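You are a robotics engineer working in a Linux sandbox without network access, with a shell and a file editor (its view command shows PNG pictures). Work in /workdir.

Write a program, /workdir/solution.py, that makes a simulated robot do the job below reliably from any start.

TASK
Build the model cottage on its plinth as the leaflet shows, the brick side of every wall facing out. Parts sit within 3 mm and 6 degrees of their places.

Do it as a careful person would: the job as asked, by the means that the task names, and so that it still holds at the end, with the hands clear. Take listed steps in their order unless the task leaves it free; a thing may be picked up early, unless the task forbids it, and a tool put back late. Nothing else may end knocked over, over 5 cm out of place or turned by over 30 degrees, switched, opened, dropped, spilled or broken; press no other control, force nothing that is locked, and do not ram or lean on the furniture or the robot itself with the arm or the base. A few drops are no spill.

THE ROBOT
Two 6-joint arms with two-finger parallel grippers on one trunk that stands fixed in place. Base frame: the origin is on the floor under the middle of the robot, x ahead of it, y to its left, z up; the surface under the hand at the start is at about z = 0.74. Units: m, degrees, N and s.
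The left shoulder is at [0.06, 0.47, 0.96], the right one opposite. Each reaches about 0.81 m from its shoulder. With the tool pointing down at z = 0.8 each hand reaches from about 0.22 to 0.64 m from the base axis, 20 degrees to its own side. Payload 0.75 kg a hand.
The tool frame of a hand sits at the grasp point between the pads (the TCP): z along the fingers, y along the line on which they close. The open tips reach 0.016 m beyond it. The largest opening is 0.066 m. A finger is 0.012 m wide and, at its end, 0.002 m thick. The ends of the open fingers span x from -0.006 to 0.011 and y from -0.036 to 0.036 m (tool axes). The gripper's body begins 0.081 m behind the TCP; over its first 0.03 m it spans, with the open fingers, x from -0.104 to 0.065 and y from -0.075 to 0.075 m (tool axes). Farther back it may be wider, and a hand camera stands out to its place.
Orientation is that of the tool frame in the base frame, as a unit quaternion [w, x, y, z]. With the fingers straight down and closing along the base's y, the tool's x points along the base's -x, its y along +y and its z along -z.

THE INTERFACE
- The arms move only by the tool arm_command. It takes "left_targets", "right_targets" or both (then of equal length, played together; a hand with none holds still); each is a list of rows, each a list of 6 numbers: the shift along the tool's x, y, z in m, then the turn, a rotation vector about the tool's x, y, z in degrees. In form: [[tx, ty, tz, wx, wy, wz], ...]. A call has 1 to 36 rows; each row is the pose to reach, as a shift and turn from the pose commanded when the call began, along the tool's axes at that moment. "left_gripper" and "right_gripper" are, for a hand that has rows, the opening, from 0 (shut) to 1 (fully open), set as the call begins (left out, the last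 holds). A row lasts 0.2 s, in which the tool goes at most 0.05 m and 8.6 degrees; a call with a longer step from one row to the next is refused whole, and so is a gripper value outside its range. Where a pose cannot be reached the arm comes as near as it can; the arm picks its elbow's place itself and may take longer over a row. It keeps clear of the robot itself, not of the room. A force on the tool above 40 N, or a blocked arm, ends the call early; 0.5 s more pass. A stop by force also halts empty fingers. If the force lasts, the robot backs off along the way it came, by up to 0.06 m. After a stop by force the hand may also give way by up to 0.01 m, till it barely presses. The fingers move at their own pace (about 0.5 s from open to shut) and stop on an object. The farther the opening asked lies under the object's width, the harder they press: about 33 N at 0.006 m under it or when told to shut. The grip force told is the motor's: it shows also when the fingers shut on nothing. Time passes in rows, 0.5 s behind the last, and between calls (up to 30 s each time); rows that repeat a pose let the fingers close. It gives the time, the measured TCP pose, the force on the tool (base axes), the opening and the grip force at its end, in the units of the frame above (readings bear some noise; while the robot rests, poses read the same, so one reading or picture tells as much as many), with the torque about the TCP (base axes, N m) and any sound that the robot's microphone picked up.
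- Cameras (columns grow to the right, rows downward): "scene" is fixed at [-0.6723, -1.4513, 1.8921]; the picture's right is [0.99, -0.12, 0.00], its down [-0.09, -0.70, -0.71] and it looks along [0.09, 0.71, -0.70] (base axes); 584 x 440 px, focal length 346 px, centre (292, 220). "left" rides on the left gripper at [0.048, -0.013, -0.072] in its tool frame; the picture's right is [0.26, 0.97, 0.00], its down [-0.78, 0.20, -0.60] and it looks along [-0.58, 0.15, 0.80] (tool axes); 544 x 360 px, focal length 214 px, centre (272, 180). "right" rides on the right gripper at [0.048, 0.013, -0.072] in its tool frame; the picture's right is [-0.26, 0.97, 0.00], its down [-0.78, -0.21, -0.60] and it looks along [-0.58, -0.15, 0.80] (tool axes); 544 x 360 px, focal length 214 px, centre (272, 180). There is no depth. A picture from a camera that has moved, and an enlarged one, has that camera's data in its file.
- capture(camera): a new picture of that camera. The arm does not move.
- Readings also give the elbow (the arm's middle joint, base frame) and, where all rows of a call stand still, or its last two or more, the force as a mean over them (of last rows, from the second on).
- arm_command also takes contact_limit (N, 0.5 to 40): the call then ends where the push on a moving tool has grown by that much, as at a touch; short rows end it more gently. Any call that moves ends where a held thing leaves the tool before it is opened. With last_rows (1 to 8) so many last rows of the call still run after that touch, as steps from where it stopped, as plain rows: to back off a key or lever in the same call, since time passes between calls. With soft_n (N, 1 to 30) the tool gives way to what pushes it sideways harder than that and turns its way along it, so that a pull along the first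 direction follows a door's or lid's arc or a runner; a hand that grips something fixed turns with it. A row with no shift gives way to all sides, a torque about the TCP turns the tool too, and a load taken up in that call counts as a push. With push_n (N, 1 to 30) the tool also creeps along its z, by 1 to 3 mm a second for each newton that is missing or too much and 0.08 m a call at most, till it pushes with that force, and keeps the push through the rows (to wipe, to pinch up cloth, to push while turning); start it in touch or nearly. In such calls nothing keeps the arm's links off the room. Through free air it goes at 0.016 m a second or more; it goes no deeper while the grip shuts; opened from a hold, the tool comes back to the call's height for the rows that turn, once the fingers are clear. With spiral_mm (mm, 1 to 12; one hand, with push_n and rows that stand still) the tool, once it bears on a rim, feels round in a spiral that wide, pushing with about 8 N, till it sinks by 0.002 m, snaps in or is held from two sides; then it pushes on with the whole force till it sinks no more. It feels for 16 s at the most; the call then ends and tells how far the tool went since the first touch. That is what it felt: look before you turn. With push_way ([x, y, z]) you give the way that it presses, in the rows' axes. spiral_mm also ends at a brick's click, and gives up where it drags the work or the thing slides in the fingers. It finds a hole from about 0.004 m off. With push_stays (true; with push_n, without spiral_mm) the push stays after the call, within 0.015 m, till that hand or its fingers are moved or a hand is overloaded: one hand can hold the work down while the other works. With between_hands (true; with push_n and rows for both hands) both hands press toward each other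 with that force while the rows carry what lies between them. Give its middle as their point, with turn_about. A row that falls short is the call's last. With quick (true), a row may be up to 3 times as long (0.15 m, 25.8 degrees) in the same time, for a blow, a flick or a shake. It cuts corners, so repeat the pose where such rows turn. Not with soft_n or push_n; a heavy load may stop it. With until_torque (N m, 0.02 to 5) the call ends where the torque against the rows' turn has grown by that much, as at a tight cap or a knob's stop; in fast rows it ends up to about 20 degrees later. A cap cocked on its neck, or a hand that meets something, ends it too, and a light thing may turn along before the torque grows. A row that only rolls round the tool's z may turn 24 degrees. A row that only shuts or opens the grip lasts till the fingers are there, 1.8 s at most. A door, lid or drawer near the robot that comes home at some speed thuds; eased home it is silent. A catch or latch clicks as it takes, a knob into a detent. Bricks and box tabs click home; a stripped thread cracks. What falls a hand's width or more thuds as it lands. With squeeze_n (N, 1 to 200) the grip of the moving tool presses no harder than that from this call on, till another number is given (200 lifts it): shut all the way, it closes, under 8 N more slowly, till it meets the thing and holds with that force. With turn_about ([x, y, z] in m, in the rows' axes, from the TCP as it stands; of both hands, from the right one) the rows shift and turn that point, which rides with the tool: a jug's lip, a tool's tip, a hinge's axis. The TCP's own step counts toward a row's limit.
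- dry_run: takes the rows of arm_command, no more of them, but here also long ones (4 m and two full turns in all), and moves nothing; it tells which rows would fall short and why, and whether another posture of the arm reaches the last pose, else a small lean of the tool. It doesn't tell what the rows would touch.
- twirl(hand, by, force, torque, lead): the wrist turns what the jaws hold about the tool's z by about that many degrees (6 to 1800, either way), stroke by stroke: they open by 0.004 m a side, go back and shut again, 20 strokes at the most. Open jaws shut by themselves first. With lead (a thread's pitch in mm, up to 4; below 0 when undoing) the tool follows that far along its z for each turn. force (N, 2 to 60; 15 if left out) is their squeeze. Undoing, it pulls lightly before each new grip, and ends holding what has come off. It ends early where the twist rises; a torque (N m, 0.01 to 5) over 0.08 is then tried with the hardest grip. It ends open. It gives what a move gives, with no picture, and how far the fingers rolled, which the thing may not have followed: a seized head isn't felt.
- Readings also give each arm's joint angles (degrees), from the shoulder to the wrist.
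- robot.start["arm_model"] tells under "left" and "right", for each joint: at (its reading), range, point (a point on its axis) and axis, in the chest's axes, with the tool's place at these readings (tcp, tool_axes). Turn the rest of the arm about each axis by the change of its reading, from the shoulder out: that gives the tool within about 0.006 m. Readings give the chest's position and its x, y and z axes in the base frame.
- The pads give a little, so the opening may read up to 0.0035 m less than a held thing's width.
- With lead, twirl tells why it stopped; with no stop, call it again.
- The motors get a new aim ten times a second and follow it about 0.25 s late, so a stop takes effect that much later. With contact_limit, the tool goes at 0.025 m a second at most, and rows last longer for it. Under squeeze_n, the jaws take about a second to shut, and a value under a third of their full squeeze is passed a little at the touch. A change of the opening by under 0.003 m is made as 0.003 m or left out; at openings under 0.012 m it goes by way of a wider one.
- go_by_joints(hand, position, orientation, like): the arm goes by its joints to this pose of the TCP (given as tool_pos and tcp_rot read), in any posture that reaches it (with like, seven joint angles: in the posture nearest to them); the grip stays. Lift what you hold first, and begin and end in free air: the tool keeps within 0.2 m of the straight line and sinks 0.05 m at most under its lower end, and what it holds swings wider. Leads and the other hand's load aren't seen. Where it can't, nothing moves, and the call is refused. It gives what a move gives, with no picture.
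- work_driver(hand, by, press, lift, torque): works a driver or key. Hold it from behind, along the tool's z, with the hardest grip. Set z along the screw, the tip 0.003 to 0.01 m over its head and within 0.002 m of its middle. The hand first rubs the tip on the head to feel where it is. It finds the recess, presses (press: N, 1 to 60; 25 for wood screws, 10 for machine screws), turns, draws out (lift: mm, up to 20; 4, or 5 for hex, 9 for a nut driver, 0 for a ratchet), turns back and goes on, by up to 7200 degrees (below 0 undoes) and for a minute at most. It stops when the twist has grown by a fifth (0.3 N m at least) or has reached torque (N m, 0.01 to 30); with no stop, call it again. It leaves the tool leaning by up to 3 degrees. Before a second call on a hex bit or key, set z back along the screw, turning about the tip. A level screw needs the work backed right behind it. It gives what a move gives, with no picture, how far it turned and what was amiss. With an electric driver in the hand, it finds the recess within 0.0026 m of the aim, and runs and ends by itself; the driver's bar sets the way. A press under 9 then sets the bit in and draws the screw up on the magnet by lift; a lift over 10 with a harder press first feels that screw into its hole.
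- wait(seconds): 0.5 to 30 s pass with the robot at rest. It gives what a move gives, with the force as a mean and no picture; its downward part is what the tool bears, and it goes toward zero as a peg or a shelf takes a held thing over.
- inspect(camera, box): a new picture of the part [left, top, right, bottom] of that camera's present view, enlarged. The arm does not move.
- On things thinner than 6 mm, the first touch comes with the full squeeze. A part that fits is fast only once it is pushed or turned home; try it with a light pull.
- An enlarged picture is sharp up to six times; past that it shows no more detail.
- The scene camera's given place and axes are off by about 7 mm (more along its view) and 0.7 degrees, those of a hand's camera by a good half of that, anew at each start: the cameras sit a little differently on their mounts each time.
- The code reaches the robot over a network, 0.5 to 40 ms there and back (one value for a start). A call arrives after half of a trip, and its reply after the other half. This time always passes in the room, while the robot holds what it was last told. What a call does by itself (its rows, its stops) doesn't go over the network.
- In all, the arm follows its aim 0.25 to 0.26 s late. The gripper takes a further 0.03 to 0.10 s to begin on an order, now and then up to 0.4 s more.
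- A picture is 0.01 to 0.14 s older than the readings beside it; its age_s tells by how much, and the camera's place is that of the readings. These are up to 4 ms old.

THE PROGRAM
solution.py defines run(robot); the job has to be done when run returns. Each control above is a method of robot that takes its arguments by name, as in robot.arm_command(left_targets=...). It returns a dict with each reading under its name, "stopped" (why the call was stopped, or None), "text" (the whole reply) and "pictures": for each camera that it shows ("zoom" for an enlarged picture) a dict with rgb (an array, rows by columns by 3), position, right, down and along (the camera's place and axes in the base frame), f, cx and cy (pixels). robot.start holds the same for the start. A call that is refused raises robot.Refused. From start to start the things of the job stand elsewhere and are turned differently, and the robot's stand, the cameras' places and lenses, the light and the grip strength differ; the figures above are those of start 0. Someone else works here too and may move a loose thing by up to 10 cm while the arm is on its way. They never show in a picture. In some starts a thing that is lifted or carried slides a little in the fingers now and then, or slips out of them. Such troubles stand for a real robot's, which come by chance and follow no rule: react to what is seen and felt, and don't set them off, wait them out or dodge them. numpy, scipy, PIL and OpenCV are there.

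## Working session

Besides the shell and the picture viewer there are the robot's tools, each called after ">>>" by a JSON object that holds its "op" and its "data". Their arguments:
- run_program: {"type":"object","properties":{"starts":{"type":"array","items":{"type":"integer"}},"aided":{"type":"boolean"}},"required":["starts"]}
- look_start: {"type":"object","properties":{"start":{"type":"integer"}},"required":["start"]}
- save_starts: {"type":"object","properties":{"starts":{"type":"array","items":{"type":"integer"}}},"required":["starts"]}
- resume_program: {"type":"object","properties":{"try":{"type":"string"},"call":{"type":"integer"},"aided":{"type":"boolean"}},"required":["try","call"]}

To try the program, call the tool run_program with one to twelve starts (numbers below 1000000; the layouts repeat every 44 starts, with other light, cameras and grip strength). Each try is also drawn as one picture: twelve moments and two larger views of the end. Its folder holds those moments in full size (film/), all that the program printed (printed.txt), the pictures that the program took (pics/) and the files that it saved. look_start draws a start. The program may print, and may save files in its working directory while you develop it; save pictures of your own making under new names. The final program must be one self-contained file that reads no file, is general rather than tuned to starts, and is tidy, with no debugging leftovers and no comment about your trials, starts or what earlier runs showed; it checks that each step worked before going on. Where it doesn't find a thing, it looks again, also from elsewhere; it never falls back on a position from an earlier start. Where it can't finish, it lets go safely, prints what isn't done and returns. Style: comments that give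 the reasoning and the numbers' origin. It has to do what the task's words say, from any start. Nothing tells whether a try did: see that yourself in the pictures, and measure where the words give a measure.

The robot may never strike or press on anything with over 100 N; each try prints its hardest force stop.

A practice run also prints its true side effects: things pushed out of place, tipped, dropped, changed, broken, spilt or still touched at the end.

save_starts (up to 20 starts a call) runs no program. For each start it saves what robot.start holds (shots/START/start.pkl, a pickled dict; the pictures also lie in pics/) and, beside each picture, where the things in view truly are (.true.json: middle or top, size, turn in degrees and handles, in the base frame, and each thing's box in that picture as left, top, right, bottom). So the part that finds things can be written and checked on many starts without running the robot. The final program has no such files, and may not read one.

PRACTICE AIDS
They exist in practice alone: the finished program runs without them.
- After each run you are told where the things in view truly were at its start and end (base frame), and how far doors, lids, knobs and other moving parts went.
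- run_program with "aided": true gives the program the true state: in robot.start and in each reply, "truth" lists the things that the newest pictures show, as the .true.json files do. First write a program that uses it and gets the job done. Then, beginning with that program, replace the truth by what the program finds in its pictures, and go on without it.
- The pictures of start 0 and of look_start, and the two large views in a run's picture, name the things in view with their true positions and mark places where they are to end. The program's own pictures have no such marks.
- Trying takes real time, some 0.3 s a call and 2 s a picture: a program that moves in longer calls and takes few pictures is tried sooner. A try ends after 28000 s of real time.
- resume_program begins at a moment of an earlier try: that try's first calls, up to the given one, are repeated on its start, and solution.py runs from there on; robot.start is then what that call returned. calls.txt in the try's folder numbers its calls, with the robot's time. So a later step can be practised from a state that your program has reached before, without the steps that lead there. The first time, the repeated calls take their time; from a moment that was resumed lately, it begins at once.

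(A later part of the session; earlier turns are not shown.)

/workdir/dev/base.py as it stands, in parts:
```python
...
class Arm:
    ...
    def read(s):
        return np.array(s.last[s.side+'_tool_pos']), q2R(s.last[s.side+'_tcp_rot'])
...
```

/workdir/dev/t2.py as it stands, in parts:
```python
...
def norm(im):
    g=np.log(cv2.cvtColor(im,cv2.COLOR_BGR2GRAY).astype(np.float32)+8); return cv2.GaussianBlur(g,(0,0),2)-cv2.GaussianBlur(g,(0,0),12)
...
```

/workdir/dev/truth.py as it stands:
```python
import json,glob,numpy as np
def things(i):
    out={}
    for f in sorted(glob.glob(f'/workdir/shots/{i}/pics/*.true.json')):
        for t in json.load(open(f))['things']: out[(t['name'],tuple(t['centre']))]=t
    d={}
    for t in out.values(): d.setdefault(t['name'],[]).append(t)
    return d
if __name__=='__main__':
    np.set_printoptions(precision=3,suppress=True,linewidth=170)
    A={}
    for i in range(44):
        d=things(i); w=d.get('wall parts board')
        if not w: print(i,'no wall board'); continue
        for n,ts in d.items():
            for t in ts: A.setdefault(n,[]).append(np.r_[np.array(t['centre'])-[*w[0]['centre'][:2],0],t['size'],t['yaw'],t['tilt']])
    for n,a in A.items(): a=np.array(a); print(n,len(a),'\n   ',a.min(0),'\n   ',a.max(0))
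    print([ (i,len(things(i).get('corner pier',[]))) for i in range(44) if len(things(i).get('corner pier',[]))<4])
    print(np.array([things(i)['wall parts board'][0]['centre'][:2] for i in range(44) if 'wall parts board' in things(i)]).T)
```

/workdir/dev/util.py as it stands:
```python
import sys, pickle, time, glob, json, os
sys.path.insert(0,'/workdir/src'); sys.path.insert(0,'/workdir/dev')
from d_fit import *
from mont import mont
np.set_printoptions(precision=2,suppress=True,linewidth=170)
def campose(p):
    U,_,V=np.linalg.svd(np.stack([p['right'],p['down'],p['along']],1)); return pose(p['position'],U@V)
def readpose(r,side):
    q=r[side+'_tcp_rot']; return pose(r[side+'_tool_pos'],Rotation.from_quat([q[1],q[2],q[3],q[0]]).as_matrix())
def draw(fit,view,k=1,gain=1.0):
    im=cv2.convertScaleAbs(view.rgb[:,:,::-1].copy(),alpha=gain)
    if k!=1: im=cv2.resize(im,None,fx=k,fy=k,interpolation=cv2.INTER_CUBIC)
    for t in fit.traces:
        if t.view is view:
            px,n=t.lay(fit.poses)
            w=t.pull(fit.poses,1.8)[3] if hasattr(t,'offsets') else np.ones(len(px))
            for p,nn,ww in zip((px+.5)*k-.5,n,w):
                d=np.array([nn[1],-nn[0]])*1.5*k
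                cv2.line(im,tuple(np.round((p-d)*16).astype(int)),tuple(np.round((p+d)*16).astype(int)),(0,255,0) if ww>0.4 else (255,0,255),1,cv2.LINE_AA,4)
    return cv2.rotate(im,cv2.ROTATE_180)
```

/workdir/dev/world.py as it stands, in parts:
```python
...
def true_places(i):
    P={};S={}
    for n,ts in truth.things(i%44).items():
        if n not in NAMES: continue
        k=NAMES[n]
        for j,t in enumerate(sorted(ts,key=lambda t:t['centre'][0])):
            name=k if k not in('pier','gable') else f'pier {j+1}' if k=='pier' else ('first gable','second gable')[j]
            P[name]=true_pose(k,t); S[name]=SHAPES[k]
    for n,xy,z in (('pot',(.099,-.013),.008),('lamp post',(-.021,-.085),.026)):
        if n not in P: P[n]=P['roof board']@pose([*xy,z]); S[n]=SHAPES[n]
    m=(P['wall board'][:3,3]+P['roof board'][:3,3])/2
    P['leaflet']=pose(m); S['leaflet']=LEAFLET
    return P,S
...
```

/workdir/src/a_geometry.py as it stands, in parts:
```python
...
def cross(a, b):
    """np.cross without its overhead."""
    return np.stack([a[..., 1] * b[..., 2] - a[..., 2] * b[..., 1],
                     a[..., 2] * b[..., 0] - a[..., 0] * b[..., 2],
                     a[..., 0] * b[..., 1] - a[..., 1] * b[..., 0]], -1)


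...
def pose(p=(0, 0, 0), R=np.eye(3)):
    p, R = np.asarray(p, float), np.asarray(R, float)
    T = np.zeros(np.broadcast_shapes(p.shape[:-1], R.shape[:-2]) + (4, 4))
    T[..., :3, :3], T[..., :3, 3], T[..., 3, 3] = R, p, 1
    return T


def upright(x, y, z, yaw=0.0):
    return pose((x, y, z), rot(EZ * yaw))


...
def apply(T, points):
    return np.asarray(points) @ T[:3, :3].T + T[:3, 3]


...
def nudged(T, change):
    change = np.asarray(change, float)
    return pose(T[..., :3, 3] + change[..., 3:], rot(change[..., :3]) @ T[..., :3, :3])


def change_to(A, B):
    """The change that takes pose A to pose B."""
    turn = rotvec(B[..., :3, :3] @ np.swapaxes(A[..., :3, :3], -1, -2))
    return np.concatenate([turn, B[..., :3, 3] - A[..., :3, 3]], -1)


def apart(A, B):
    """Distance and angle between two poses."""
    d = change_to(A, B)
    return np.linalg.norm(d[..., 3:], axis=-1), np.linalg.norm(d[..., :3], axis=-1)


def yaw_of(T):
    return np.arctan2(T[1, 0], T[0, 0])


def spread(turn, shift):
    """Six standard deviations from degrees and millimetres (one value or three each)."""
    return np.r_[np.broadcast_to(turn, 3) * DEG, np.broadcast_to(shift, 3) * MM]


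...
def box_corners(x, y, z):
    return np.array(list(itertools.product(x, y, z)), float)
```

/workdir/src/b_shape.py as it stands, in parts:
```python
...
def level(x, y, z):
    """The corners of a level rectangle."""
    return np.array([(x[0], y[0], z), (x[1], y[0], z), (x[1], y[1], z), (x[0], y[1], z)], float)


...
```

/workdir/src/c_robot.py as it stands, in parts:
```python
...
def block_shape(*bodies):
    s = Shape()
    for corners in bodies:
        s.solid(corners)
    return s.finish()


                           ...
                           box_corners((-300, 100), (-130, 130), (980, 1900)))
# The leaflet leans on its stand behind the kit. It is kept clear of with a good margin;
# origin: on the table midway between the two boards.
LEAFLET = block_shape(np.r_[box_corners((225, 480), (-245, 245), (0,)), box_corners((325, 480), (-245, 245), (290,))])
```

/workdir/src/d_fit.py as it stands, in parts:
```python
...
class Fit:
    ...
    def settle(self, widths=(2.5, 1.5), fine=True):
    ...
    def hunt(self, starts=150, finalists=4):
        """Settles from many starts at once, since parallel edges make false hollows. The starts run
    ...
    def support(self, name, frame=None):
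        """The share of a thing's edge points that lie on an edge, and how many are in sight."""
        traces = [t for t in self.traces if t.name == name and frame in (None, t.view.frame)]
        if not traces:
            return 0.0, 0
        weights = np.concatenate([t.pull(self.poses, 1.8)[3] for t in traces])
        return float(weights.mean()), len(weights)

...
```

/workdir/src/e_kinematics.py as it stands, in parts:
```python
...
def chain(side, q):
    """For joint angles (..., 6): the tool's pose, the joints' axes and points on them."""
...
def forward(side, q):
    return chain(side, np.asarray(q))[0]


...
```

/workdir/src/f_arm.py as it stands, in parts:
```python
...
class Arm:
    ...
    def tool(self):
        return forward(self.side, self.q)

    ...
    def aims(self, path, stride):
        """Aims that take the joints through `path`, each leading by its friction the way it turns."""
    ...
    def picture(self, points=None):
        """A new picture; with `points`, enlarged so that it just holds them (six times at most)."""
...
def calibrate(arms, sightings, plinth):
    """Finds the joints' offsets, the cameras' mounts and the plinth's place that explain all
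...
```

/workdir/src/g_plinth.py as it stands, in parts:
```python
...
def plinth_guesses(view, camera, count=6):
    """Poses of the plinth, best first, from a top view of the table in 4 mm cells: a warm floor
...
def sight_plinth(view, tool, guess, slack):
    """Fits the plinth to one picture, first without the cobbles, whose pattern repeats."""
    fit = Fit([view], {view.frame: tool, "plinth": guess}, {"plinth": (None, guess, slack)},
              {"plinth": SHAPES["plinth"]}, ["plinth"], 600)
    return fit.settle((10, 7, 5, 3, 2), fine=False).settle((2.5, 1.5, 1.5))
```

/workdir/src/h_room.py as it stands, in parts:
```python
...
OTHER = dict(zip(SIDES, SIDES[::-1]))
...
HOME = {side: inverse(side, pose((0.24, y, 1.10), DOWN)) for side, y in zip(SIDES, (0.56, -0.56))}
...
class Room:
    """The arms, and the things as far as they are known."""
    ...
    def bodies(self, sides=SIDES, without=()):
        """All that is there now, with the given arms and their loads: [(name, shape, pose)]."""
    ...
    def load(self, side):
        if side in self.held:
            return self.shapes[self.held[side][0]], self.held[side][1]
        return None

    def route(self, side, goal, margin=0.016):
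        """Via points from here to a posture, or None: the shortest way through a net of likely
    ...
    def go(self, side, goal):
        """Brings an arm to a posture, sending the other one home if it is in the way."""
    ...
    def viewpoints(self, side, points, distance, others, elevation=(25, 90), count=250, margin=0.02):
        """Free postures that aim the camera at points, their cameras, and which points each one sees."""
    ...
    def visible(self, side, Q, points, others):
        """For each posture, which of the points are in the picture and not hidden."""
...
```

View /workdir/start0/pics/000_scene.png

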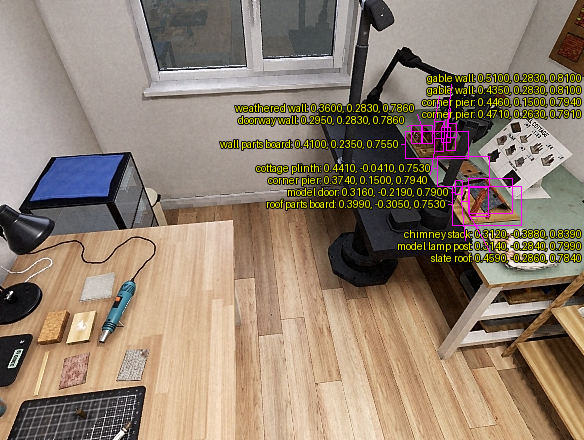

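View /workdir/start0/pics/000_right.png

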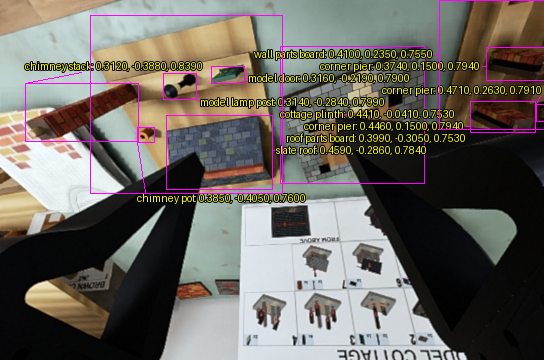

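```bash
cd /workdir; python - <<'E'
import re
s=open('src/c_robot.py').read()
s=s[:s.index('# The leaflet leans')]+'''# What stands round the kit is kept clear of with a good margin: the leaflet, which leans on its
# stand behind it, and low things at either side. Origin: on the table midway between the two boards.
OUTSKIRTS = block_shape(np.r_[box_corners((215, 480), (-275, 235), (0,)), box_corners((310, 480), (-275, 235), (290,))],
                        box_corners((-150, 480), (-800, -440), (0, 50)), box_corners((-150, 480), (520, 800), (0, 50)))
'''
open('src/c_robot.py','w').write(s)
s=open('dev/world.py').read().replace("P['leaflet']=pose(m); S['leaflet']=LEAFLET","P['outskirts']=pose(m); S['outskirts']=OUTSKIRTS")
open('dev/world.py','w').write(s)
E
cat > solution.py <<'E'
import os; os.environ['OMP_NUM_THREADS']='1'
import sys; sys.path.insert(0,'/workdir/dev')
from world import *
from g_plinth import *
def run(robot):
    start=int(os.getcwd().split('start')[-1]); P,S=true_places(start)
    room=Room(robot); room.places.update(P); room.shapes.update(S); arms=room.arms
    room.places['slab']=np.eye(4); room.shapes['slab']=block_shape(box_corners((200,900),(-700,700),(700,915)))
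    plinth=P['plinth']; corners=np.array(level((-.11,.11),(-.09,.09),0)); SS=[]; out=[]
    for side in SIDES: room.go(side,HOME[side])
    for side in SIDES:
        arm=arms[side]; n=0
        for stage,(count,el,dist) in enumerate(((7,(45,90),(.27,.4)),(33,(12,90),(.18,.42)))):
            if stage: room.places.pop('slab',None)
            t=time.time(); pts=apply(plinth,np.r_[corners*.8,[[0,0,0]]])
            Q,cams,vis=room.viewpoints(side,pts,dist,room.bodies([OTHER[side]]),el,400,0.03)
            Q=Q[vis.sum(1)>=4]; print(side,len(Q),round(time.time()-t,2))
            ch=[np.argmin(abs(Q-arm.q).max(1))]
            while len(ch)<count: ch.append(np.argmax(np.min([np.linalg.norm((Q-Q[c])*[2,2,2,1,1.5,.6],axis=1) for c in ch],0)))
            while ch:
                c=min(ch,key=lambda c:abs(Q[c]-arm.q).max()); ch.remove(c); t=time.process_time(); before=arm.reading
                try: room.go(side,Q[c])
                except Trouble as e: print('TROUBLE',e); continue
                t=time.process_time()-t
                v=arm.picture(apply(plinth,corners*(1.4 if n<2 else 1)))
                B={k:room.shapes[k] for k in P}
                def sight(g,sl):
                    return Fit([v],{**{k:g@inv(P['plinth'])@P[k] for k in P},side:arm.tool},{'plinth':(None,g,sl)},B,['plinth'],600)
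                f=sight(plinth,spread(1,6)).hunt() if n>3 else sight_plinth(v,arm.tool,plinth,spread(3,15))
                if f.support('plinth')[0]<0.6 and not stage:
                    f=max((sight_plinth(v,arm.tool,g,spread(5,25)) for g in plinth_guesses(v,arm.tool@arm.mount)),key=lambda f:f.support('plinth')[0])
                f=sight(f.poses['plinth'],spread(3,15)).settle()
                su=f.support('plinth')[0]; print(f'{su:.2f}/{t:.1f}s/{abs(arm.q-Q[c]).max()/DEG:.1f}',end=' ')
                if su>0.5:
                    n+=1; SS.append((side,arm.reading,inv(arm.tool@arm.mount)@f.poses['plinth'],f.cov)); out.append((su,before,arm.aim))
                    if not stage or n%5==0: plinth,mis=calibrate(arms,SS,plinth)
            print()
        room.places['slab']=np.eye(4); room.go(side,HOME[side])
    plinth,mis=calibrate(arms,SS,plinth); print(mis.round(1))
    pickle.dump(dict(S=SS,extra=out,told={s:a.told_mount for s,a in arms.items()},plinth=plinth,true=P['plinth']),open('wide.pkl','wb'))
E
echo ok
```

```text
ok
```

>>> {"op": "run_program", "data": {"starts": [0,24,30]}}

```text
start 0: the program crashed; ended at 8 s after 2 calls; force stops 0; side effects: none; picture: runs/016_start0/film.png
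truly, at the start (base frame, m): cottage plinth middle [0.441, -0.041, 0.753], turned -81.0 degrees; corner pier middle [0.471, 0.263, 0.791], turned -162.0 degrees; corner pier middle [0.374, 0.15, 0.794], turned -90.0 degrees; corner pier middle [0.446, 0.15, 0.794], turned -90.0 degrees; corner pier middle [0.573, 0.206, 0.783], turned 35.0 degrees; doorway wall middle [0.295, 0.283, 0.786], turned -90.0 degrees; weathered wall middle [0.36, 0.283, 0.786], turned -90.0 degrees; gable wall middle [0.435, 0.283, 0.81], turned -90.0 degrees; gable wall middle [0.51, 0.283, 0.81], turned -90.0 degrees; model door middle [0.316, -0.219, 0.79], turned -91.0 degrees; chimney stack middle [0.312, -0.388, 0.839], turned -91.0 degrees; model lamp post middle [0.314, -0.284, 0.799], turned -91.0 degrees; slate roof middle [0.459, -0.286, 0.784], turned -91.0 degrees; chimney pot middle [0.385, -0.405, 0.76], turned -91.0 degrees; wall parts board middle [0.41, 0.235, 0.755], turned -90.0 degrees; roof parts board middle [0.399, -0.305, 0.753], turned -91.0 degrees
truly, at the end (base frame, m): cottage plinth middle [0.441, -0.041, 0.753], turned -81.0 degrees; corner pier middle [0.471, 0.263, 0.791], turned -162.0 degrees; corner pier middle [0.374, 0.15, 0.794], turned -90.0 degrees; corner pier middle [0.446, 0.15, 0.794], turned -90.0 degrees; corner pier middle [0.573, 0.206, 0.783], turned 35.0 degrees; doorway wall middle [0.295, 0.283, 0.786], turned -90.0 degrees; weathered wall middle [0.36, 0.283, 0.786], turned -90.0 degrees; gable wall middle [0.51, 0.283, 0.81], turned -90.0 degrees; model door middle [0.316, -0.219, 0.79], turned -91.0 degrees; chimney stack middle [0.312, -0.388, 0.839], turned -91.0 degrees; model lamp post middle [0.314, -0.284, 0.799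], turned -91.0 degrees; slate roof middle [0.459, -0.286, 0.784], turned -91.0 degrees; folded t-shirt middle [0.42, -0.613, 0.771], turned -89.0 degrees; folded t-shirt middle [0.428, -0.608, 0.75], turned -91.0 degrees
left 0 0.06
Traceback (most recent call last):
  File "solution.py", line 18, in run
    ch=[np.argmin(abs(Q-arm.q).max(1))]
        ~~~~~~~~~^^^^^^^^^^^^^^^^^^^^^
ValueError: attempt to get argmin of an empty sequence

start 24: the program crashed; ended at 8 s after 2 calls; force stops 0; side effects: none; picture: runs/016_start24/film.png
truly, at the start (base frame, m): cottage plinth middle [0.399, 0.027, 0.753], turned -87.0 degrees; corner pier middle [0.302, 0.2, 0.794], turned -90.0 degrees; corner pier middle [0.374, 0.2, 0.794], turned -90.0 degrees; corner pier middle [0.446, 0.2, 0.794], turned -90.0 degrees; corner pier middle [0.629, 0.269, 0.752], turned -99.0 degrees; doorway wall middle [0.295, 0.333, 0.786], turned -90.0 degrees; weathered wall middle [0.36, 0.333, 0.786], turned -90.0 degrees; gable wall middle [0.435, 0.333, 0.81], turned -90.0 degrees; gable wall middle [0.51, 0.333, 0.81], turned -90.0 degrees; model door middle [0.307, -0.17, 0.79], turned -91.0 degrees; chimney stack middle [0.304, -0.34, 0.839], turned -91.0 degrees; model lamp post middle [0.306, -0.235, 0.799], turned -91.0 degrees; slate roof middle [0.451, -0.237, 0.784], turned -91.0 degrees; chimney pot middle [0.377, -0.356, 0.76], turned -91.0 degrees; wall parts board middle [0.41, 0.285, 0.755], turned -90.0 degrees; roof parts board middle [0.391, -0.256, 0.753], turned -91.0 degrees
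truly, at the end (base frame, m): cottage plinth middle [0.399, 0.027, 0.753], turned -87.0 degrees; corner pier middle [0.302, 0.2, 0.794], turned -90.0 degrees; corner pier middle [0.374, 0.2, 0.794], turned -90.0 degrees; corner pier middle [0.446, 0.2, 0.794], turned -90.0 degrees; corner pier middle [0.629, 0.269, 0.752], turned -99.0 degrees; doorway wall middle [0.295, 0.333, 0.786], turned -90.0 degrees; weathered wall middle [0.36, 0.333, 0.786], turned -90.0 degrees; gable wall middle [0.435, 0.333, 0.81], turned -90.0 degrees; gable wall middle [0.51, 0.333, 0.81], turned -90.0 degrees; model door middle [0.307, -0.17, 0.79], turned -91.0 degrees; chimney stack middle [0.304, -0.34, 0.839], turned -91.0 degrees; model lamp post middle [0.306, -0.235, 0.799], turned -91.0 degrees; slate roof middle [0.451, -0.237, 0.784], turned -91.0 degrees; chimney pot middle [0.377, -0.356, 0.76], turned -91.0 degrees; folded t-shirt middle [0.42, -0.563, 0.771], turned -89.0 degrees; folded t-shirt middle [0.428, -0.558, 0.75], turned -91.0 degrees
left 0 0.08
Traceback (most recent call last):
  File "solution.py", line 18, in run
    ch=[np.argmin(abs(Q-arm.q).max(1))]
        ~~~~~~~~~^^^^^^^^^^^^^^^^^^^^^
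ValueError: attempt to get argmin of an empty sequence

start 30: the program crashed; ended at 8 s after 2 calls; force stops 0; side effects: none; picture: runs/016_start30/film.png
truly, at the start (base frame, m): cottage plinth middle [0.428, 0.009, 0.753], turned -82.0 degrees; corner pier middle [0.301, 0.205, 0.794], turned -90.0 degrees; corner pier middle [0.373, 0.205, 0.794], turned -90.0 degrees; corner pier middle [0.445, 0.205, 0.794], turned -90.0 degrees; corner pier middle [0.576, 0.199, 0.783], turned 176.0 degrees; doorway wall middle [0.294, 0.338, 0.786], turned -90.0 degrees; weathered wall middle [0.359, 0.338, 0.786], turned -90.0 degrees; gable wall middle [0.434, 0.338, 0.81], turned -90.0 degrees; gable wall middle [0.509, 0.337, 0.81], turned -90.0 degrees; model door middle [0.332, -0.167, 0.79], turned -93.0 degrees; chimney stack middle [0.324, -0.337, 0.839], turned -93.0 degrees; model lamp post middle [0.329, -0.232, 0.799], turned -93.0 degrees; slate roof middle [0.474, -0.239, 0.784], turned -93.0 degrees; chimney pot middle [0.396, -0.356, 0.76], turned -93.0 degrees; wall parts board middle [0.409, 0.29, 0.755], turned -90.0 degrees; roof parts board middle [0.413, -0.256, 0.753], turned -93.0 degrees
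truly, at the end (base frame, m): cottage plinth middle [0.428, 0.009, 0.753], turned -82.0 degrees; corner pier middle [0.301, 0.205, 0.794], turned -90.0 degrees; corner pier middle [0.373, 0.205, 0.794], turned -90.0 degrees; corner pier middle [0.445, 0.205, 0.794], turned -90.0 degrees; corner pier middle [0.576, 0.199, 0.783], turned 176.0 degrees; doorway wall middle [0.294, 0.338, 0.786], turned -90.0 degrees; weathered wall middle [0.359, 0.338, 0.786], turned -90.0 degrees; gable wall middle [0.434, 0.338, 0.81], turned -90.0 degrees; gable wall middle [0.509, 0.337, 0.81], turned -90.0 degrees; model door middle [0.332, -0.167, 0.79], turned -93.0 degrees; chimney stack middle [0.324, -0.337, 0.839], turned -93.0 degrees; model lamp post middle [0.329, -0.232, 0.799], turned -93.0 degrees; slate roof middle [0.474, -0.239, 0.784], turned -93.0 degrees; chimney pot middle [0.396, -0.356, 0.76], turned -93.0 degrees; folded t-shirt middle [0.42, -0.563, 0.771], turned -89.0 degrees; folded t-shirt middle [0.429, -0.558, 0.75], turned -91.0 degrees
left 0 0.08
Traceback (most recent call last):
  File "solution.py", line 18, in run
    ch=[np.argmin(abs(Q-arm.q).max(1))]
        ~~~~~~~~~^^^^^^^^^^^^^^^^^^^^^
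ValueError: attempt to get argmin of an empty sequence
```

```bash
cd /workdir; python - <<'E'
s=open('solution.py').read()
s=s.replace("Q=Q[vis.sum(1)>=4];","vis=room.visible(side,Q,pts,room.bodies([OTHER[side]],['slab'])); Q=Q[vis.sum(1)>=4];")
open('solution.py','w').write(s)
E
cat > dev/mock.py <<'E'
"""a robot without physics or pictures, for trying the planning offline"""
from world import *
class Refused(Exception): pass
class Mock:
    Refused=Refused
    def __init__(s,i):
        s.start=pickle.load(open(f'/workdir/shots/{i}/start.pkl','rb')); s.calls=0; s.rows=0
def mock_room(i):
    room=Room(Mock(i)); P,S=true_places(i); room.places.update(P); room.shapes.update(S)
    for side,arm in room.arms.items():
        def follow(path,stride=.03,touching=False,arm=arm,**kw):
            arm.robot.rows+=len(arm.aims(path,stride)); arm.robot.calls+=1; arm.reading=np.array(path[-1]); arm.aim=arm.reading-arm.sag(arm.reading)
        arm.follow=follow
    return room
E
cat > dev/t19.py <<'E'
from mock import *
room=mock_room(0); P=room.places
room.places['slab']=np.eye(4); room.shapes['slab']=block_shape(box_corners((200,900),(-700,700),(700,915)))
corners=np.array(level((-.11,.11),(-.09,.09),0)); pts=apply(P['plinth'],np.r_[corners*.8,[[0,0,0]]])
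for side in SIDES: room.go(side,HOME[side])
for side in SIDES:
    for el,dist in (((45,90),(.27,.4)),((12,90),(.18,.42))):
        t=time.time(); Q,cams,vis=room.viewpoints(side,pts,dist,room.bodies([OTHER[side]]),el,400,0.03)
        vis=room.visible(side,Q,pts,room.bodies([OTHER[side]],['slab'])); print(len(Q),(vis.sum(1)>=4).sum(),time.time()-t)
        for q in Q[:8]:
            t=time.time(); w=room.route(side,q); print(None if w is None else len(w),round(time.time()-t,2),end='; '); room.go(side,q)
        print(); room.places.pop('slab',None)
    room.go(side,HOME[side]); room.places['slab']=np.eye(4)
E
cd dev; OMP_NUM_THREADS=1 python t19.py
```

```text
400 349 0.09448361396789551
1 0.01; 1 0.01; 1 0.02; 1 0.01; 1 0.01; 1 0.01; 1 0.01; 1 0.01; 
400 288 0.14736342430114746
1 0.01; 1 0.02; 1 0.02; 1 0.01; 1 0.01; 1 0.01; 1 0.02; 1 0.02; 
400 334 0.0882728099822998
1 0.01; 1 0.01; 1 0.01; 1 0.01; 1 0.01; 1 0.01; 1 0.01; 1 0.01; 
400 293 0.142167329788208
1 0.02; 1 0.02; 1 0.01; 1 0.02; 1 0.02; 1 0.01; 1 0.01; 1 0.02; 
```

>>> {"op": "run_program", "data": {"starts": [0,24]}}

```text
start 0: the program crashed; ended at 130 s after 83 calls; force stops 0; side effects: none; picture: runs/017_start0/film.png
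truly, at the start (base frame, m): cottage plinth middle [0.441, -0.041, 0.753], turned -81.0 degrees; corner pier middle [0.471, 0.263, 0.791], turned -162.0 degrees; corner pier middle [0.374, 0.15, 0.794], turned -90.0 degrees; corner pier middle [0.446, 0.15, 0.794], turned -90.0 degrees; corner pier middle [0.573, 0.206, 0.783], turned 35.0 degrees; doorway wall middle [0.295, 0.283, 0.786], turned -90.0 degrees; weathered wall middle [0.36, 0.283, 0.786], turned -90.0 degrees; gable wall middle [0.435, 0.283, 0.81], turned -90.0 degrees; gable wall middle [0.51, 0.283, 0.81], turned -90.0 degrees; model door middle [0.316, -0.219, 0.79], turned -91.0 degrees; chimney stack middle [0.312, -0.388, 0.839], turned -91.0 degrees; model lamp post middle [0.314, -0.284, 0.799], turned -91.0 degrees; slate roof middle [0.459, -0.286, 0.784], turned -91.0 degrees; chimney pot middle [0.385, -0.405, 0.76], turned -91.0 degrees; wall parts board middle [0.41, 0.235, 0.755], turned -90.0 degrees; roof parts board middle [0.399, -0.305, 0.753], turned -91.0 degrees
truly, at the end (base frame, m): cottage plinth middle [0.441, -0.041, 0.753], turned -81.0 degrees; corner pier middle [0.471, 0.263, 0.791], turned -162.0 degrees; corner pier middle [0.374, 0.15, 0.794], turned -90.0 degrees; corner pier middle [0.446, 0.15, 0.794], turned -90.0 degrees; corner pier middle [0.573, 0.206, 0.783], turned 35.0 degrees; doorway wall middle [0.295, 0.283, 0.786], turned -90.0 degrees; weathered wall middle [0.36, 0.283, 0.786], turned -90.0 degrees; gable wall middle [0.51, 0.283, 0.81], turned -90.0 degrees; model door middle [0.316, -0.219, 0.79], turned -91.0 degrees; chimney stack middle [0.312, -0.388, 0.839], turned -91.0 degrees; model lamp post middle [0.314, -0.284, 0.799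], turned -91.0 degrees; slate roof middle [0.459, -0.286, 0.784], turned -91.0 degrees; wall parts board middle [0.41, 0.235, 0.755], turned -90.0 degrees; folded t-shirt middle [0.42, -0.613, 0.771], turned -89.0 degrees; folded t-shirt middle [0.428, -0.608, 0.75], turned -91.0 degrees; cottage leaflet middle [0.708, -0.086, 0.873], turned -95.0 degrees
left 349 0.11
0.79/0.0s/0.4 0.78/0.0s/0.7 0.77/0.0s/0.7 0.78/0.0s/1.7 0.78/0.0s/1.6 0.80/0.0s/0.7 0.80/0.0s/0.4 
left 283 0.15
0.84/0.0s/1.7 0.81/0.0s/0.7 0.79/0.0s/1.1 0.78/0.0s/4.2 0.80/0.0s/0.9 0.78/0.0s/0.4 0.81/0.0s/0.6 0.79/0.0s/0.8 0.80/0.0s/0.9 0.78/0.0s/1.0 0.74/0.0s/0.6 0.80/0.0s/0.5 0.81/0.0s/0.4 0.81/0.0s/4.5 0.77/0.0s/0.7 0.80/0.0s/0.7 0.78/0.0s/0.7 0.70/0.0s/2.0 0.76/0.0s/1.6 0.77/0.0s/0.8 0.80/0.0s/1.0 0.80/0.0s/1.1 0.81/0.0s/0.4 0.79/0.0s/0.5 0.82/0.0s/0.7 0.79/0.0s/0.6 0.75/0.0s/0.4 0.73/0.0s/0.8 0.74/0.0s/1.0 0.80/0.0s/1.5 0.81/0.0s/0.4 0.77/0.3s/0.9 0.82/0.0s/0.6 
Traceback (most recent call last):
  File "solution.py", line 38, in run
    room.places['slab']=np.eye(4); room.go(side,HOME[side])
                                   ~~~~~~~^^^^^^^^^^^^^^^^^
  File "/workdir/src/h_room.py", line 129, in go
    raise Trouble(f"no free way for the {side} arm")
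h_room.Trouble: no free way for the left arm

start 24: the program crashed; ended at 135 s after 83 calls; force stops 0; side effects: none; picture: runs/017_start24/film.png
truly, at the start (base frame, m): cottage plinth middle [0.399, 0.027, 0.753], turned -87.0 degrees; corner pier middle [0.302, 0.2, 0.794], turned -90.0 degrees; corner pier middle [0.374, 0.2, 0.794], turned -90.0 degrees; corner pier middle [0.446, 0.2, 0.794], turned -90.0 degrees; corner pier middle [0.629, 0.269, 0.752], turned -99.0 degrees; doorway wall middle [0.295, 0.333, 0.786], turned -90.0 degrees; weathered wall middle [0.36, 0.333, 0.786], turned -90.0 degrees; gable wall middle [0.435, 0.333, 0.81], turned -90.0 degrees; gable wall middle [0.51, 0.333, 0.81], turned -90.0 degrees; model door middle [0.307, -0.17, 0.79], turned -91.0 degrees; chimney stack middle [0.304, -0.34, 0.839], turned -91.0 degrees; model lamp post middle [0.306, -0.235, 0.799], turned -91.0 degrees; slate roof middle [0.451, -0.237, 0.784], turned -91.0 degrees; chimney pot middle [0.377, -0.356, 0.76], turned -91.0 degrees; wall parts board middle [0.41, 0.285, 0.755], turned -90.0 degrees; roof parts board middle [0.391, -0.256, 0.753], turned -91.0 degrees
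truly, at the end (base frame, m): cottage plinth middle [0.399, 0.027, 0.753], turned -87.0 degrees; corner pier middle [0.374, 0.2, 0.794], turned -90.0 degrees; corner pier middle [0.446, 0.2, 0.794], turned -90.0 degrees; corner pier middle [0.629, 0.269, 0.752], turned -99.0 degrees; doorway wall middle [0.295, 0.333, 0.786], turned -90.0 degrees; weathered wall middle [0.36, 0.333, 0.786], turned -90.0 degrees; gable wall middle [0.435, 0.333, 0.81], turned -90.0 degrees; gable wall middle [0.51, 0.333, 0.81], turned -90.0 degrees; model door middle [0.307, -0.17, 0.79], turned -91.0 degrees; chimney stack middle [0.304, -0.34, 0.839], turned -91.0 degrees; model lamp post middle [0.306, -0.235, 0.799], turned -91.0 degrees; slate roof middle [0.451, -0.237, 0.784], turned -91.0 degrees; chimney pot middle [0.377, -0.356, 0.76], turned -91.0 degrees; roof parts board middle [0.391, -0.256, 0.753], turned -91.0 degrees; wall parts board middle [0.41, 0.285, 0.755], turned -90.0 degrees; cottage leaflet middle [0.704, 0.0, 0.873], turned -86.0 degrees
left 337 0.08
0.79/0.0s/1.0 0.78/0.0s/2.8 0.79/0.0s/0.5 0.80/0.0s/3.1 0.80/0.0s/1.8 0.79/0.0s/0.5 0.80/0.0s/0.6 
left 293 0.15
0.80/0.0s/0.5 0.79/0.0s/0.4 0.77/0.0s/0.5 0.75/0.0s/0.9 0.79/0.0s/0.7 0.83/0.0s/0.7 0.77/0.0s/1.0 0.77/0.0s/0.4 0.82/0.0s/0.3 0.78/0.0s/0.4 0.77/0.0s/0.8 0.76/0.0s/0.8 0.80/0.0s/0.5 0.78/0.0s/0.5 0.79/0.0s/0.5 0.80/0.0s/1.5 0.81/0.0s/2.3 0.76/0.0s/0.9 0.77/0.0s/0.6 0.80/0.0s/1.4 0.76/0.0s/2.7 0.79/0.0s/1.0 0.76/0.0s/0.6 0.79/0.0s/0.8 0.81/0.0s/1.1 0.78/0.0s/0.7 0.80/0.0s/1.0 0.76/0.0s/0.7 0.73/0.0s/0.9 0.76/0.0s/0.7 0.75/0.0s/1.4 0.80/0.0s/0.4 0.79/0.0s/0.4 
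Traceback (most recent call last):
  File "solution.py", line 38, in run
    room.places['slab']=np.eye(4); room.go(side,HOME[side])
                                   ~~~~~~~^^^^^^^^^^^^^^^^^
  File "/workdir/src/h_room.py", line 129, in go
    raise Trouble(f"no free way for the {side} arm")
h_room.Trouble: no free way for the left arm
```

```bash
cd /workdir; ls runs/017_start0 | head; grep -l leaflet -r runs/017_start0 shots/*/pics/*.json 2>/dev/null | head -5; python - <<'E'
s=open('solution.py').read()
s=s.replace("room.places['slab']=np.eye(4); room.go(side,HOME[side])","room.go(side,HOME[side]); room.places['slab']=np.eye(4)")
s=s.replace("print(f'{su:.2f}/{t:.1f}s/{abs(arm.q-Q[c]).max()/DEG:.1f}',end=' ')","e=apart(arm.tool,forward(side,Q[c])); print(f'{e[0]/MM:.1f}/{e[1]/DEG:.1f}',end=' ')")
open('solution.py','w').write(s)
E
```

```text
calls.txt
film
film.png
pics
printed.txt
solution.py
```

>>> {"op": "run_program", "data": {"starts": [3,24]}}

```text
start 3: the program ran to its end; ended at 270 s after 168 calls; force stops 0; side effects: none; picture: runs/018_start3/film.png
truly, at the start (base frame, m): cottage plinth middle [0.44, 0.015, 0.753], turned -90.0 degrees; corner pier middle [0.302, 0.2, 0.794], turned -90.0 degrees; corner pier middle [0.366, 0.143, 0.783], turned -14.0 degrees; corner pier middle [0.428, 0.138, 0.772], turned 4.0 degrees; corner pier middle [0.618, 0.281, 0.752], turned -172.0 degrees; doorway wall middle [0.295, 0.333, 0.786], turned -90.0 degrees; weathered wall middle [0.36, 0.333, 0.786], turned -90.0 degrees; gable wall middle [0.435, 0.333, 0.81], turned -90.0 degrees; gable wall middle [0.51, 0.333, 0.81], turned -90.0 degrees; model door middle [0.328, -0.177, 0.79], turned -88.0 degrees; chimney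 stack middle [0.335, -0.347, 0.839], turned -88.0 degrees; model lamp post middle [0.33, -0.242, 0.799], turned -88.0 degrees; slate roof middle [0.475, -0.236, 0.784], turned -88.0 degrees; chimney pot middle [0.408, -0.359, 0.76], turned -88.0 degrees; wall parts board middle [0.41, 0.285, 0.755], turned -90.0 degrees; roof parts board middle [0.416, -0.258, 0.753], turned -88.0 degrees
truly, at the end (base frame, m): cottage plinth middle [0.44, 0.015, 0.753], turned -90.0 degrees; corner pier middle [0.302, 0.2, 0.794], turned -90.0 degrees; corner pier middle [0.366, 0.143, 0.783], turned -14.0 degrees; corner pier middle [0.428, 0.138, 0.772], turned 4.0 degrees; corner pier middle [0.618, 0.281, 0.752], turned -172.0 degrees; doorway wall middle [0.295, 0.333, 0.786], turned -90.0 degrees; weathered wall middle [0.36, 0.333, 0.786], turned -90.0 degrees; gable wall middle [0.435, 0.333, 0.81], turned -90.0 degrees; gable wall middle [0.51, 0.333, 0.81], turned -90.0 degrees; model door middle [0.328, -0.177, 0.79], turned -88.0 degrees; chimney stack middle [0.335, -0.347, 0.839], turned -88.0 degrees; model lamp post middle [0.33, -0.242, 0.799], turned -88.0 degrees; slate roof middle [0.475, -0.236, 0.784], turned -88.0 degrees; chimney pot middle [0.408, -0.359, 0.76], turned -88.0 degrees; folded t-shirt middle [0.42, -0.563, 0.771], turned -89.0 degrees; folded t-shirt middle [0.428, -0.558, 0.75], turned -91.0 degrees
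left 349 0.08
3.8/0.6 3.4/0.5 3.8/0.5 1.6/0.5 4.3/0.2 2.7/0.4 4.8/0.7 
left 291 0.12
7.4/1.0 3.1/0.5 1.3/0.7 2.2/0.3 1.8/0.8 2.9/0.4 4.2/0.4 4.6/0.4 2.4/0.3 2.0/0.4 3.2/0.5 3.0/0.3 2.8/0.4 2.1/0.2 4.8/0.7 3.3/0.3 1.6/0.4 1.2/0.4 1.5/0.8 3.2/0.5 3.2/0.2 1.3/0.5 0.8/0.6 4.4/0.6 5.3/1.0 5.3/0.9 2.4/0.3 0.7/0.7 1.9/0.3 1.8/0.5 2.3/0.2 1.4/0.8 1.8/0.8 
right 330 0.08
3.2/0.4 0.2/0.6 3.5/0.9 1.9/0.2 3.2/0.7 3.6/0.4 2.7/0.2 
right 237 0.14
2.2/0.7 2.4/0.6 1.9/0.5 3.9/0.6 2.2/0.2 1.6/0.2 2.2/1.0 2.3/0.5 3.9/0.7 2.8/0.4 2.0/0.7 0.6/0.2 1.8/0.1 8.1/0.4 2.0/0.6 1.8/0.3 1.8/0.6 1.8/0.5 2.0/0.5 1.5/0.6 2.0/0.8 2.5/0.8 9.0/1.7 10.3/1.3 5.8/0.4 3.3/0.7 3.6/0.4 4.4/0.6 2.1/0.4 2.4/0.6 2.4/0.2 1.8/0.2 2.5/0.9 
[1.1 1.2 0.6 1.7 0.7 0.9 1.6 1.7 1.1 0.9 0.8 0.8 0.7 1.2 0.8 0.5 0.6 1.  0.9 0.8 1.7 0.9 1.2 0.8 0.8 0.6 0.7 1.3 0.6 1.1 1.4 1.  0.7 0.7 0.7 1.2 0.7 1.6 0.9 1.8 2.1 1.
 1.3 1.1 1.  1.3 0.3 0.7 0.8 1.3 0.8 1.1 0.8 1.3 1.1 1.3 0.5 1.3 0.9 1.3 1.5 1.5 1.1 0.5 0.4 1.5 1.7 1.1 1.2 0.8 1.4 0.9 1.  1.6 1.1 1.7 0.6 0.7 0.8 1.3]

start 24: the program ran to its end; ended at 263 s after 166 calls; force stops 0; side effects: none; picture: runs/018_start24/film.png
truly, at the start (base frame, m): cottage plinth middle [0.399, 0.027, 0.753], turned -87.0 degrees; corner pier middle [0.302, 0.2, 0.794], turned -90.0 degrees; corner pier middle [0.374, 0.2, 0.794], turned -90.0 degrees; corner pier middle [0.446, 0.2, 0.794], turned -90.0 degrees; corner pier middle [0.629, 0.269, 0.752], turned -99.0 degrees; doorway wall middle [0.295, 0.333, 0.786], turned -90.0 degrees; weathered wall middle [0.36, 0.333, 0.786], turned -90.0 degrees; gable wall middle [0.435, 0.333, 0.81], turned -90.0 degrees; gable wall middle [0.51, 0.333, 0.81], turned -90.0 degrees; model door middle [0.307, -0.17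, 0.79], turned -91.0 degrees; chimney stack middle [0.304, -0.34, 0.839], turned -91.0 degrees; model lamp post middle [0.306, -0.235, 0.799], turned -91.0 degrees; slate roof middle [0.451, -0.237, 0.784], turned -91.0 degrees; chimney pot middle [0.377, -0.356, 0.76], turned -91.0 degrees; wall parts board middle [0.41, 0.285, 0.755], turned -90.0 degrees; roof parts board middle [0.391, -0.256, 0.753], turned -91.0 degrees
truly, at the end (base frame, m): cottage plinth middle [0.399, 0.027, 0.753], turned -87.0 degrees; corner pier middle [0.302, 0.2, 0.794], turned -90.0 degrees; corner pier middle [0.374, 0.2, 0.794], turned -90.0 degrees; corner pier middle [0.446, 0.2, 0.794], turned -90.0 degrees; corner pier middle [0.629, 0.269, 0.752], turned -99.0 degrees; doorway wall middle [0.295, 0.333, 0.786], turned -90.0 degrees; weathered wall middle [0.36, 0.333, 0.786], turned -90.0 degrees; gable wall middle [0.435, 0.333, 0.81], turned -90.0 degrees; gable wall middle [0.51, 0.333, 0.81], turned -90.0 degrees; model door middle [0.307, -0.17, 0.79], turned -91.0 degrees; chimney stack middle [0.304, -0.34, 0.839], turned -91.0 degrees; model lamp post middle [0.306, -0.235, 0.799], turned -91.0 degrees; slate roof middle [0.451, -0.237, 0.784], turned -91.0 degrees; chimney pot middle [0.377, -0.356, 0.76], turned -91.0 degrees; folded t-shirt middle [0.42, -0.563, 0.771], turned -89.0 degrees; folded t-shirt middle [0.428, -0.558, 0.75], turned -91.0 degrees
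left 337 0.11
4.7/0.7 3.7/0.7 4.8/0.6 3.4/0.3 7.1/0.7 5.1/1.0 2.6/0.8 
left 289 0.11
5.5/1.1 2.1/0.3 5.5/0.5 6.5/0.3 4.1/0.6 2.4/0.3 2.8/0.4 1.5/0.4 2.2/0.2 3.2/0.5 2.6/0.5 4.0/0.5 7.0/0.7 5.1/0.8 3.9/0.8 4.6/0.4 1.8/0.5 5.3/0.3 5.7/0.5 3.7/0.3 5.0/0.5 1.2/0.5 5.7/0.5 3.6/0.1 3.9/0.9 1.2/0.7 2.2/0.4 3.7/0.7 3.9/0.3 4.1/0.6 5.9/0.8 2.1/0.6 2.0/0.7 
right 352 0.09
4.5/0.5 5.0/0.6 5.8/0.7 2.8/0.5 3.2/0.5 4.2/1.1 2.8/0.5 
right 275 0.12
2.8/0.5 5.7/0.4 3.6/0.3 2.7/0.5 0.2/0.5 3.1/0.4 0.9/0.3 5.6/0.8 3.3/0.6 0.8/0.8 4.5/0.7 0.7/0.7 2.5/0.5 2.2/0.5 3.1/0.1 2.4/0.1 1.8/0.3 2.6/0.6 5.5/0.4 3.7/0.5 4.0/0.5 4.9/0.4 5.1/0.3 7.2/0.5 10.5/0.4 1.6/0.5 2.3/0.4 3.9/0.6 2.5/0.4 4.5/0.6 4.1/0.5 2.5/0.2 2.6/0.5 
[ 3.6  1.9  2.8  1.8  4.9  5.3  5.8  5.8  6.3  4.4  8.1  3.3  3.9  5.9  5.8  3.5  4.2  4.4  6.   5.2  6.8  6.   5.7  3.5 10.4  6.1  3.4  3.8  2.4  2.9  2.4  3.8  3.3
  7.   5.4  8.5  7.6  3.5  3.2  2.1  2.2  1.7  2.2  2.3  5.2  3.   2.1  1.6  2.4  2.3  2.5  3.8  5.1  3.6  2.9  3.1  2.6  1.9  2.2  2.9  2.9  3.   3.3  1.7  3.2  2.2
  2.4  2.6  2.1  1.7  1.4  2.4  1.8  2.5  1.8  4.1  3.9  3.5  1.7  1.3]
```

```bash
cd /workdir/dev; cat > t20.py <<'E'
from world import *
def features(side,q,before,terms):
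    tool,axes,pts=chain(side,q); n=len(q)
    # gravity torque about each joint: masses at upper arm, forearm, hand
    masses=[((pts[:,1]+pts[:,2])/2,0.8,2),((pts[:,2]+pts[:,3])/2,0.6,4),(pts[:,3]+0.09*tool[:,:3,2],0.8,6)]
    tq=np.zeros((n,6))
    for c,m,upto in masses:
        t=(cross(c[:,None]-pts,np.array([0,0,-9.81*m]))*axes).sum(2); t[:,upto:]=0; tq+=t
    F={'off':np.ones((n,6)),'flex':tq/np.array([1,3,2,.5,.5,.1]),'gsign':np.tanh(tq/0.05),'dir':np.sign(q-before),'sin':np.sin(q),'cos':np.cos(q),'lin':q-np.array([0,0,1.4,0,1.2,0]),'sin2':np.sin(2*q),'cos2':np.cos(2*q)}
    return np.stack([F[t] for t in terms],2)
def solve(D,terms,extra=(),sel=None,show=False):
    S=D['S']; sides=np.array([SIDES.index(s[0]) for s in S]); R=np.array([s[1] for s in S]); seen=np.array([s[2] for s in S]); before=np.array([e[1] for e in D['extra']])
    W=np.array([np.linalg.inv(np.linalg.cholesky(s[3]+np.diag(spread(.12,.6)**2))) for s in S])
    F=[features(SIDES[i],R[sides==i],before[sides==i],terms) for i in (0,1)]; k=6*len(terms); m=k+6+8
    def cams(x):
        C=np.zeros_like(seen); sn=seen.copy()
        for i in (0,1):
            y=x[i*m:(i+1)*m]; q=R[sides==i]+(F[i]*y[:k].reshape(6,-1)).sum(2)*3*DEG
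            T=forward(SIDES[i],q); e=y[k+6:]
            if 'base' in extra: T=nudged(pose(SHOULDER[SIDES[i]]),e[:6]*spread(1,5))@pose(-SHOULDER[SIDES[i]])@T
            C[sides==i]=T@nudged(D['told'][SIDES[i]],y[k:k+6]*spread(.5,4))
            if 'f' in extra: sn[sides==i,2,3]*=1+e[6]*.02
        return C@sn
    def place(x): p=D['true']; return upright(p[0,3]+x[-3]*.1,p[1,3]+x[-2]*.1,PLINTH_TOP,yaw_of(p)+x[-1])
    use=np.ones(len(S),bool) if sel is None else sel
    def f(x): return np.r_[(W@change_to(place(x),cams(x))[:,:,None])[use].ravel(),x]
    r=least_squares(f,np.zeros(2*m+3),loss='soft_l1',f_scale=2,max_nfev=25); e=change_to(place(r.x),cams(r.x))/spread(1,1)
    print(terms,extra,[ (np.sqrt((e[sides==i,:3]**2).sum(1).mean()).round(2).item(),np.sqrt((e[sides==i,3:]**2).sum(1).mean()).round(2).item()) for i in (0,1)],(r.x[-3:]*[100,100,57]).round(1))
    if show:
        for i in (0,1): y=r.x[i*m:(i+1)*m]; print((y[:k].reshape(6,-1)*3).T,y[k:k+6]*[.5,.5,.5,4,4,4],y[k+6:])
    return e
if __name__=='__main__':
  for st in (3,24):
    D=pickle.load(open(f'/workdir/runs/018_start{st}/wide.pkl','rb')); print(st)
    for terms,extra in ((['off'],()),(['off'],('f',)),(['off'],('base',)),(['off','flex'],()),(['off','gsign'],()),(['off','dir'],()),(['off','lin'],()),(['off','sin','cos'],()),(['off','flex','gsign','dir','lin'],('f','base'))): solve(D,terms,extra)
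E
OMP_NUM_THREADS=1 python t20.py
```

```text
3
['off'] () [(0.36, 1.13), (0.3, 1.36)] [-4.3  4.4  1. ]
['off'] ('f',) [(0.36, 1.09), (0.29, 1.21)] [-4.5  4.4  1. ]
['off'] ('base',) [(0.33, 1.13), (0.2, 0.85)] [-4.8  5.5  0.9]
['off', 'flex'] () [(0.34, 1.14), (0.29, 1.17)] [-5.1  4.2  1. ]
['off', 'gsign'] () [(0.35, 1.16), (0.3, 1.33)] [-4.4  4.6  1. ]
['off', 'dir'] () [(0.34, 1.12), (0.29, 1.33)] [-4.5  4.3  1. ]
['off', 'lin'] () [(0.33, 1.12), (0.29, 1.08)] [-5.6  3.8  1. ]
['off', 'sin', 'cos'] () [(0.33, 1.1), (0.29, 1.04)] [-5.6  3.8  1. ]
['off', 'flex', 'gsign', 'dir', 'lin'] ('f', 'base') [(0.31, 1.03), (0.19, 0.63)] [-4.8  4.7  0.9]
24
['off'] () [(0.45, 0.86), (0.52, 1.04)] [ 5.5 -0.9  0.4]
['off'] ('f',) [(0.45, 0.86), (0.52, 0.99)] [ 5.4 -0.9  0.4]
['off'] ('base',) [(0.32, 0.79), (0.26, 0.94)] [ 6.5 -0.9  0.2]
['off', 'flex'] () [(0.43, 0.81), (0.5, 1.12)] [ 5.4 -0.7  0.4]
['off', 'gsign'] () [(0.44, 0.86), (0.5, 1.08)] [ 5.5 -0.9  0.4]
['off', 'dir'] () [(0.42, 0.84), (0.52, 1.01)] [ 5.6 -0.9  0.4]
['off', 'lin'] () [(0.43, 0.85), (0.52, 1.02)] [ 6.1 -0.7  0.4]
['off', 'sin', 'cos'] () [(0.43, 0.84), (0.52, 1.01)] [ 6.1 -0.7  0.4]
['off', 'flex', 'gsign', 'dir', 'lin'] ('f', 'base') [(0.29, 0.68), (0.25, 0.76)] [ 6.3 -0.9  0.2]
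```

```bash
cd /workdir/dev; cat > t21.py <<'E'
from t20 import *
for st in (3,24):
    D=pickle.load(open(f'/workdir/runs/018_start{st}/wide.pkl','rb')); print(st)
    e=solve(D,['off'],('base',),show=True)
    e=solve(D,['off'],(),show=True); print(e[:40].mean(0),e[:40].std(0),e[40:].mean(0),e[40:].std(0))
    print(np.sqrt(np.array([np.diag(s[3]) for s in D['S']])).mean(0)/spread(1,1))
    s=pickle.load(open(f'/workdir/shots/{st}/start.pkl','rb')); print(s['chest position'],s['chest axes'])
E
OMP_NUM_THREADS=1 python t21.py
```

```text
3
['off'] ('base',) [(0.33, 1.13), (0.2, 0.85)] [-4.8  5.5  0.9]
[[ 0.37 -0.3   0.04  0.52  2.57  0.71]] [-0.18  0.    0.02  5.82 -1.27 -7.22] [0.15 0.25 0.04 0.04 0.41 0.23 0.   0.  ]
[[ 0.54  0.04  0.33  1.4  -1.92 -0.49]] [ 0.14 -0.02 -0.08 -2.34  4.76 -0.3 ] [-0.31 -0.09  0.06 -0.04 -0.41  0.98 -0.   -0.  ]
['off'] () [(0.36, 1.13), (0.3, 1.36)] [-4.3  4.4  1. ]
[[ 0.49 -0.05  0.04  0.52  2.58  0.71]] [-0.2   0.01  0.02  5.79 -1.33 -8.17] [-0. -0.  0. -0. -0. -0. -0. -0.]
[[ 0.38 -0.17  0.52  1.3  -1.79 -0.74]] [ 0.15 -0.03 -0.08 -2.41  4.61 -3.05] [-0. -0. -0.  0. -0.  0. -0. -0.]
[ 0.04 -0.07  0.03  0.05 -0.1  -0.08] [0.24 0.23 0.1  0.61 0.66 0.68] [ 0.18 -0.04 -0.02 -0.    0.18 -0.36] [0.16 0.15 0.08 0.63 0.62 0.95]
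[0.11 0.12 0.05 0.08 0.13 0.21]
[-0.0001, 0.0, 0.9601] [[1.0, 0.0, 0.0], [0.0, 1.0, 0.0], [0.0, 0.0, 1.0]]
24
['off'] ('base',) [(0.32, 0.79), (0.26, 0.94)] [ 6.5 -0.9  0.2]
[[-0.89 -0.35  0.15  2.78 -2.94 -0.59]] [ 0.41 -0.32 -0.01  5.75 -1.93  0.17] [ 0.38  0.34 -0.1   0.   -0.53  0.41 -0.   -0.  ]
[[ 0.97  0.27 -0.33 -3.4  -1.8  -1.66]] [-0.26  0.19 -0.04  0.1  -0.08  1.72] [-0.56 -0.12  0.11 -0.01  0.53  0.51 -0.    0.  ]
['off'] () [(0.45, 0.86), (0.52, 1.04)] [ 5.5 -0.9  0.4]
[[-1.24  0.08  0.05  2.78 -2.99 -0.92]] [ 0.48 -0.35 -0.02  6.09 -1.6   0.03] [-0.  0.  0.  0. -0.  0. -0.  0.]
[[ 1.2   0.49 -0.42 -3.49 -1.83 -1.74]] [-0.2   0.18 -0.05  0.09  0.23  1.85] [ 0. -0. -0. -0.  0.  0.  0.  0.]
[-0.21 -0.08 -0.07  0.01  0.21 -0.12] [0.19 0.32 0.07 0.4  0.46 0.55] [ 0.42  0.1   0.08 -0.   -0.13 -0.28] [0.2  0.14 0.12 0.46 0.52 0.71]
[0.1  0.12 0.04 0.08 0.12 0.19]
[0.0, -0.0, 0.96] [[1.0, 0.0, 0.0], [0.0, 1.0, 0.0], [0.0, 0.0, 1.0]]
```

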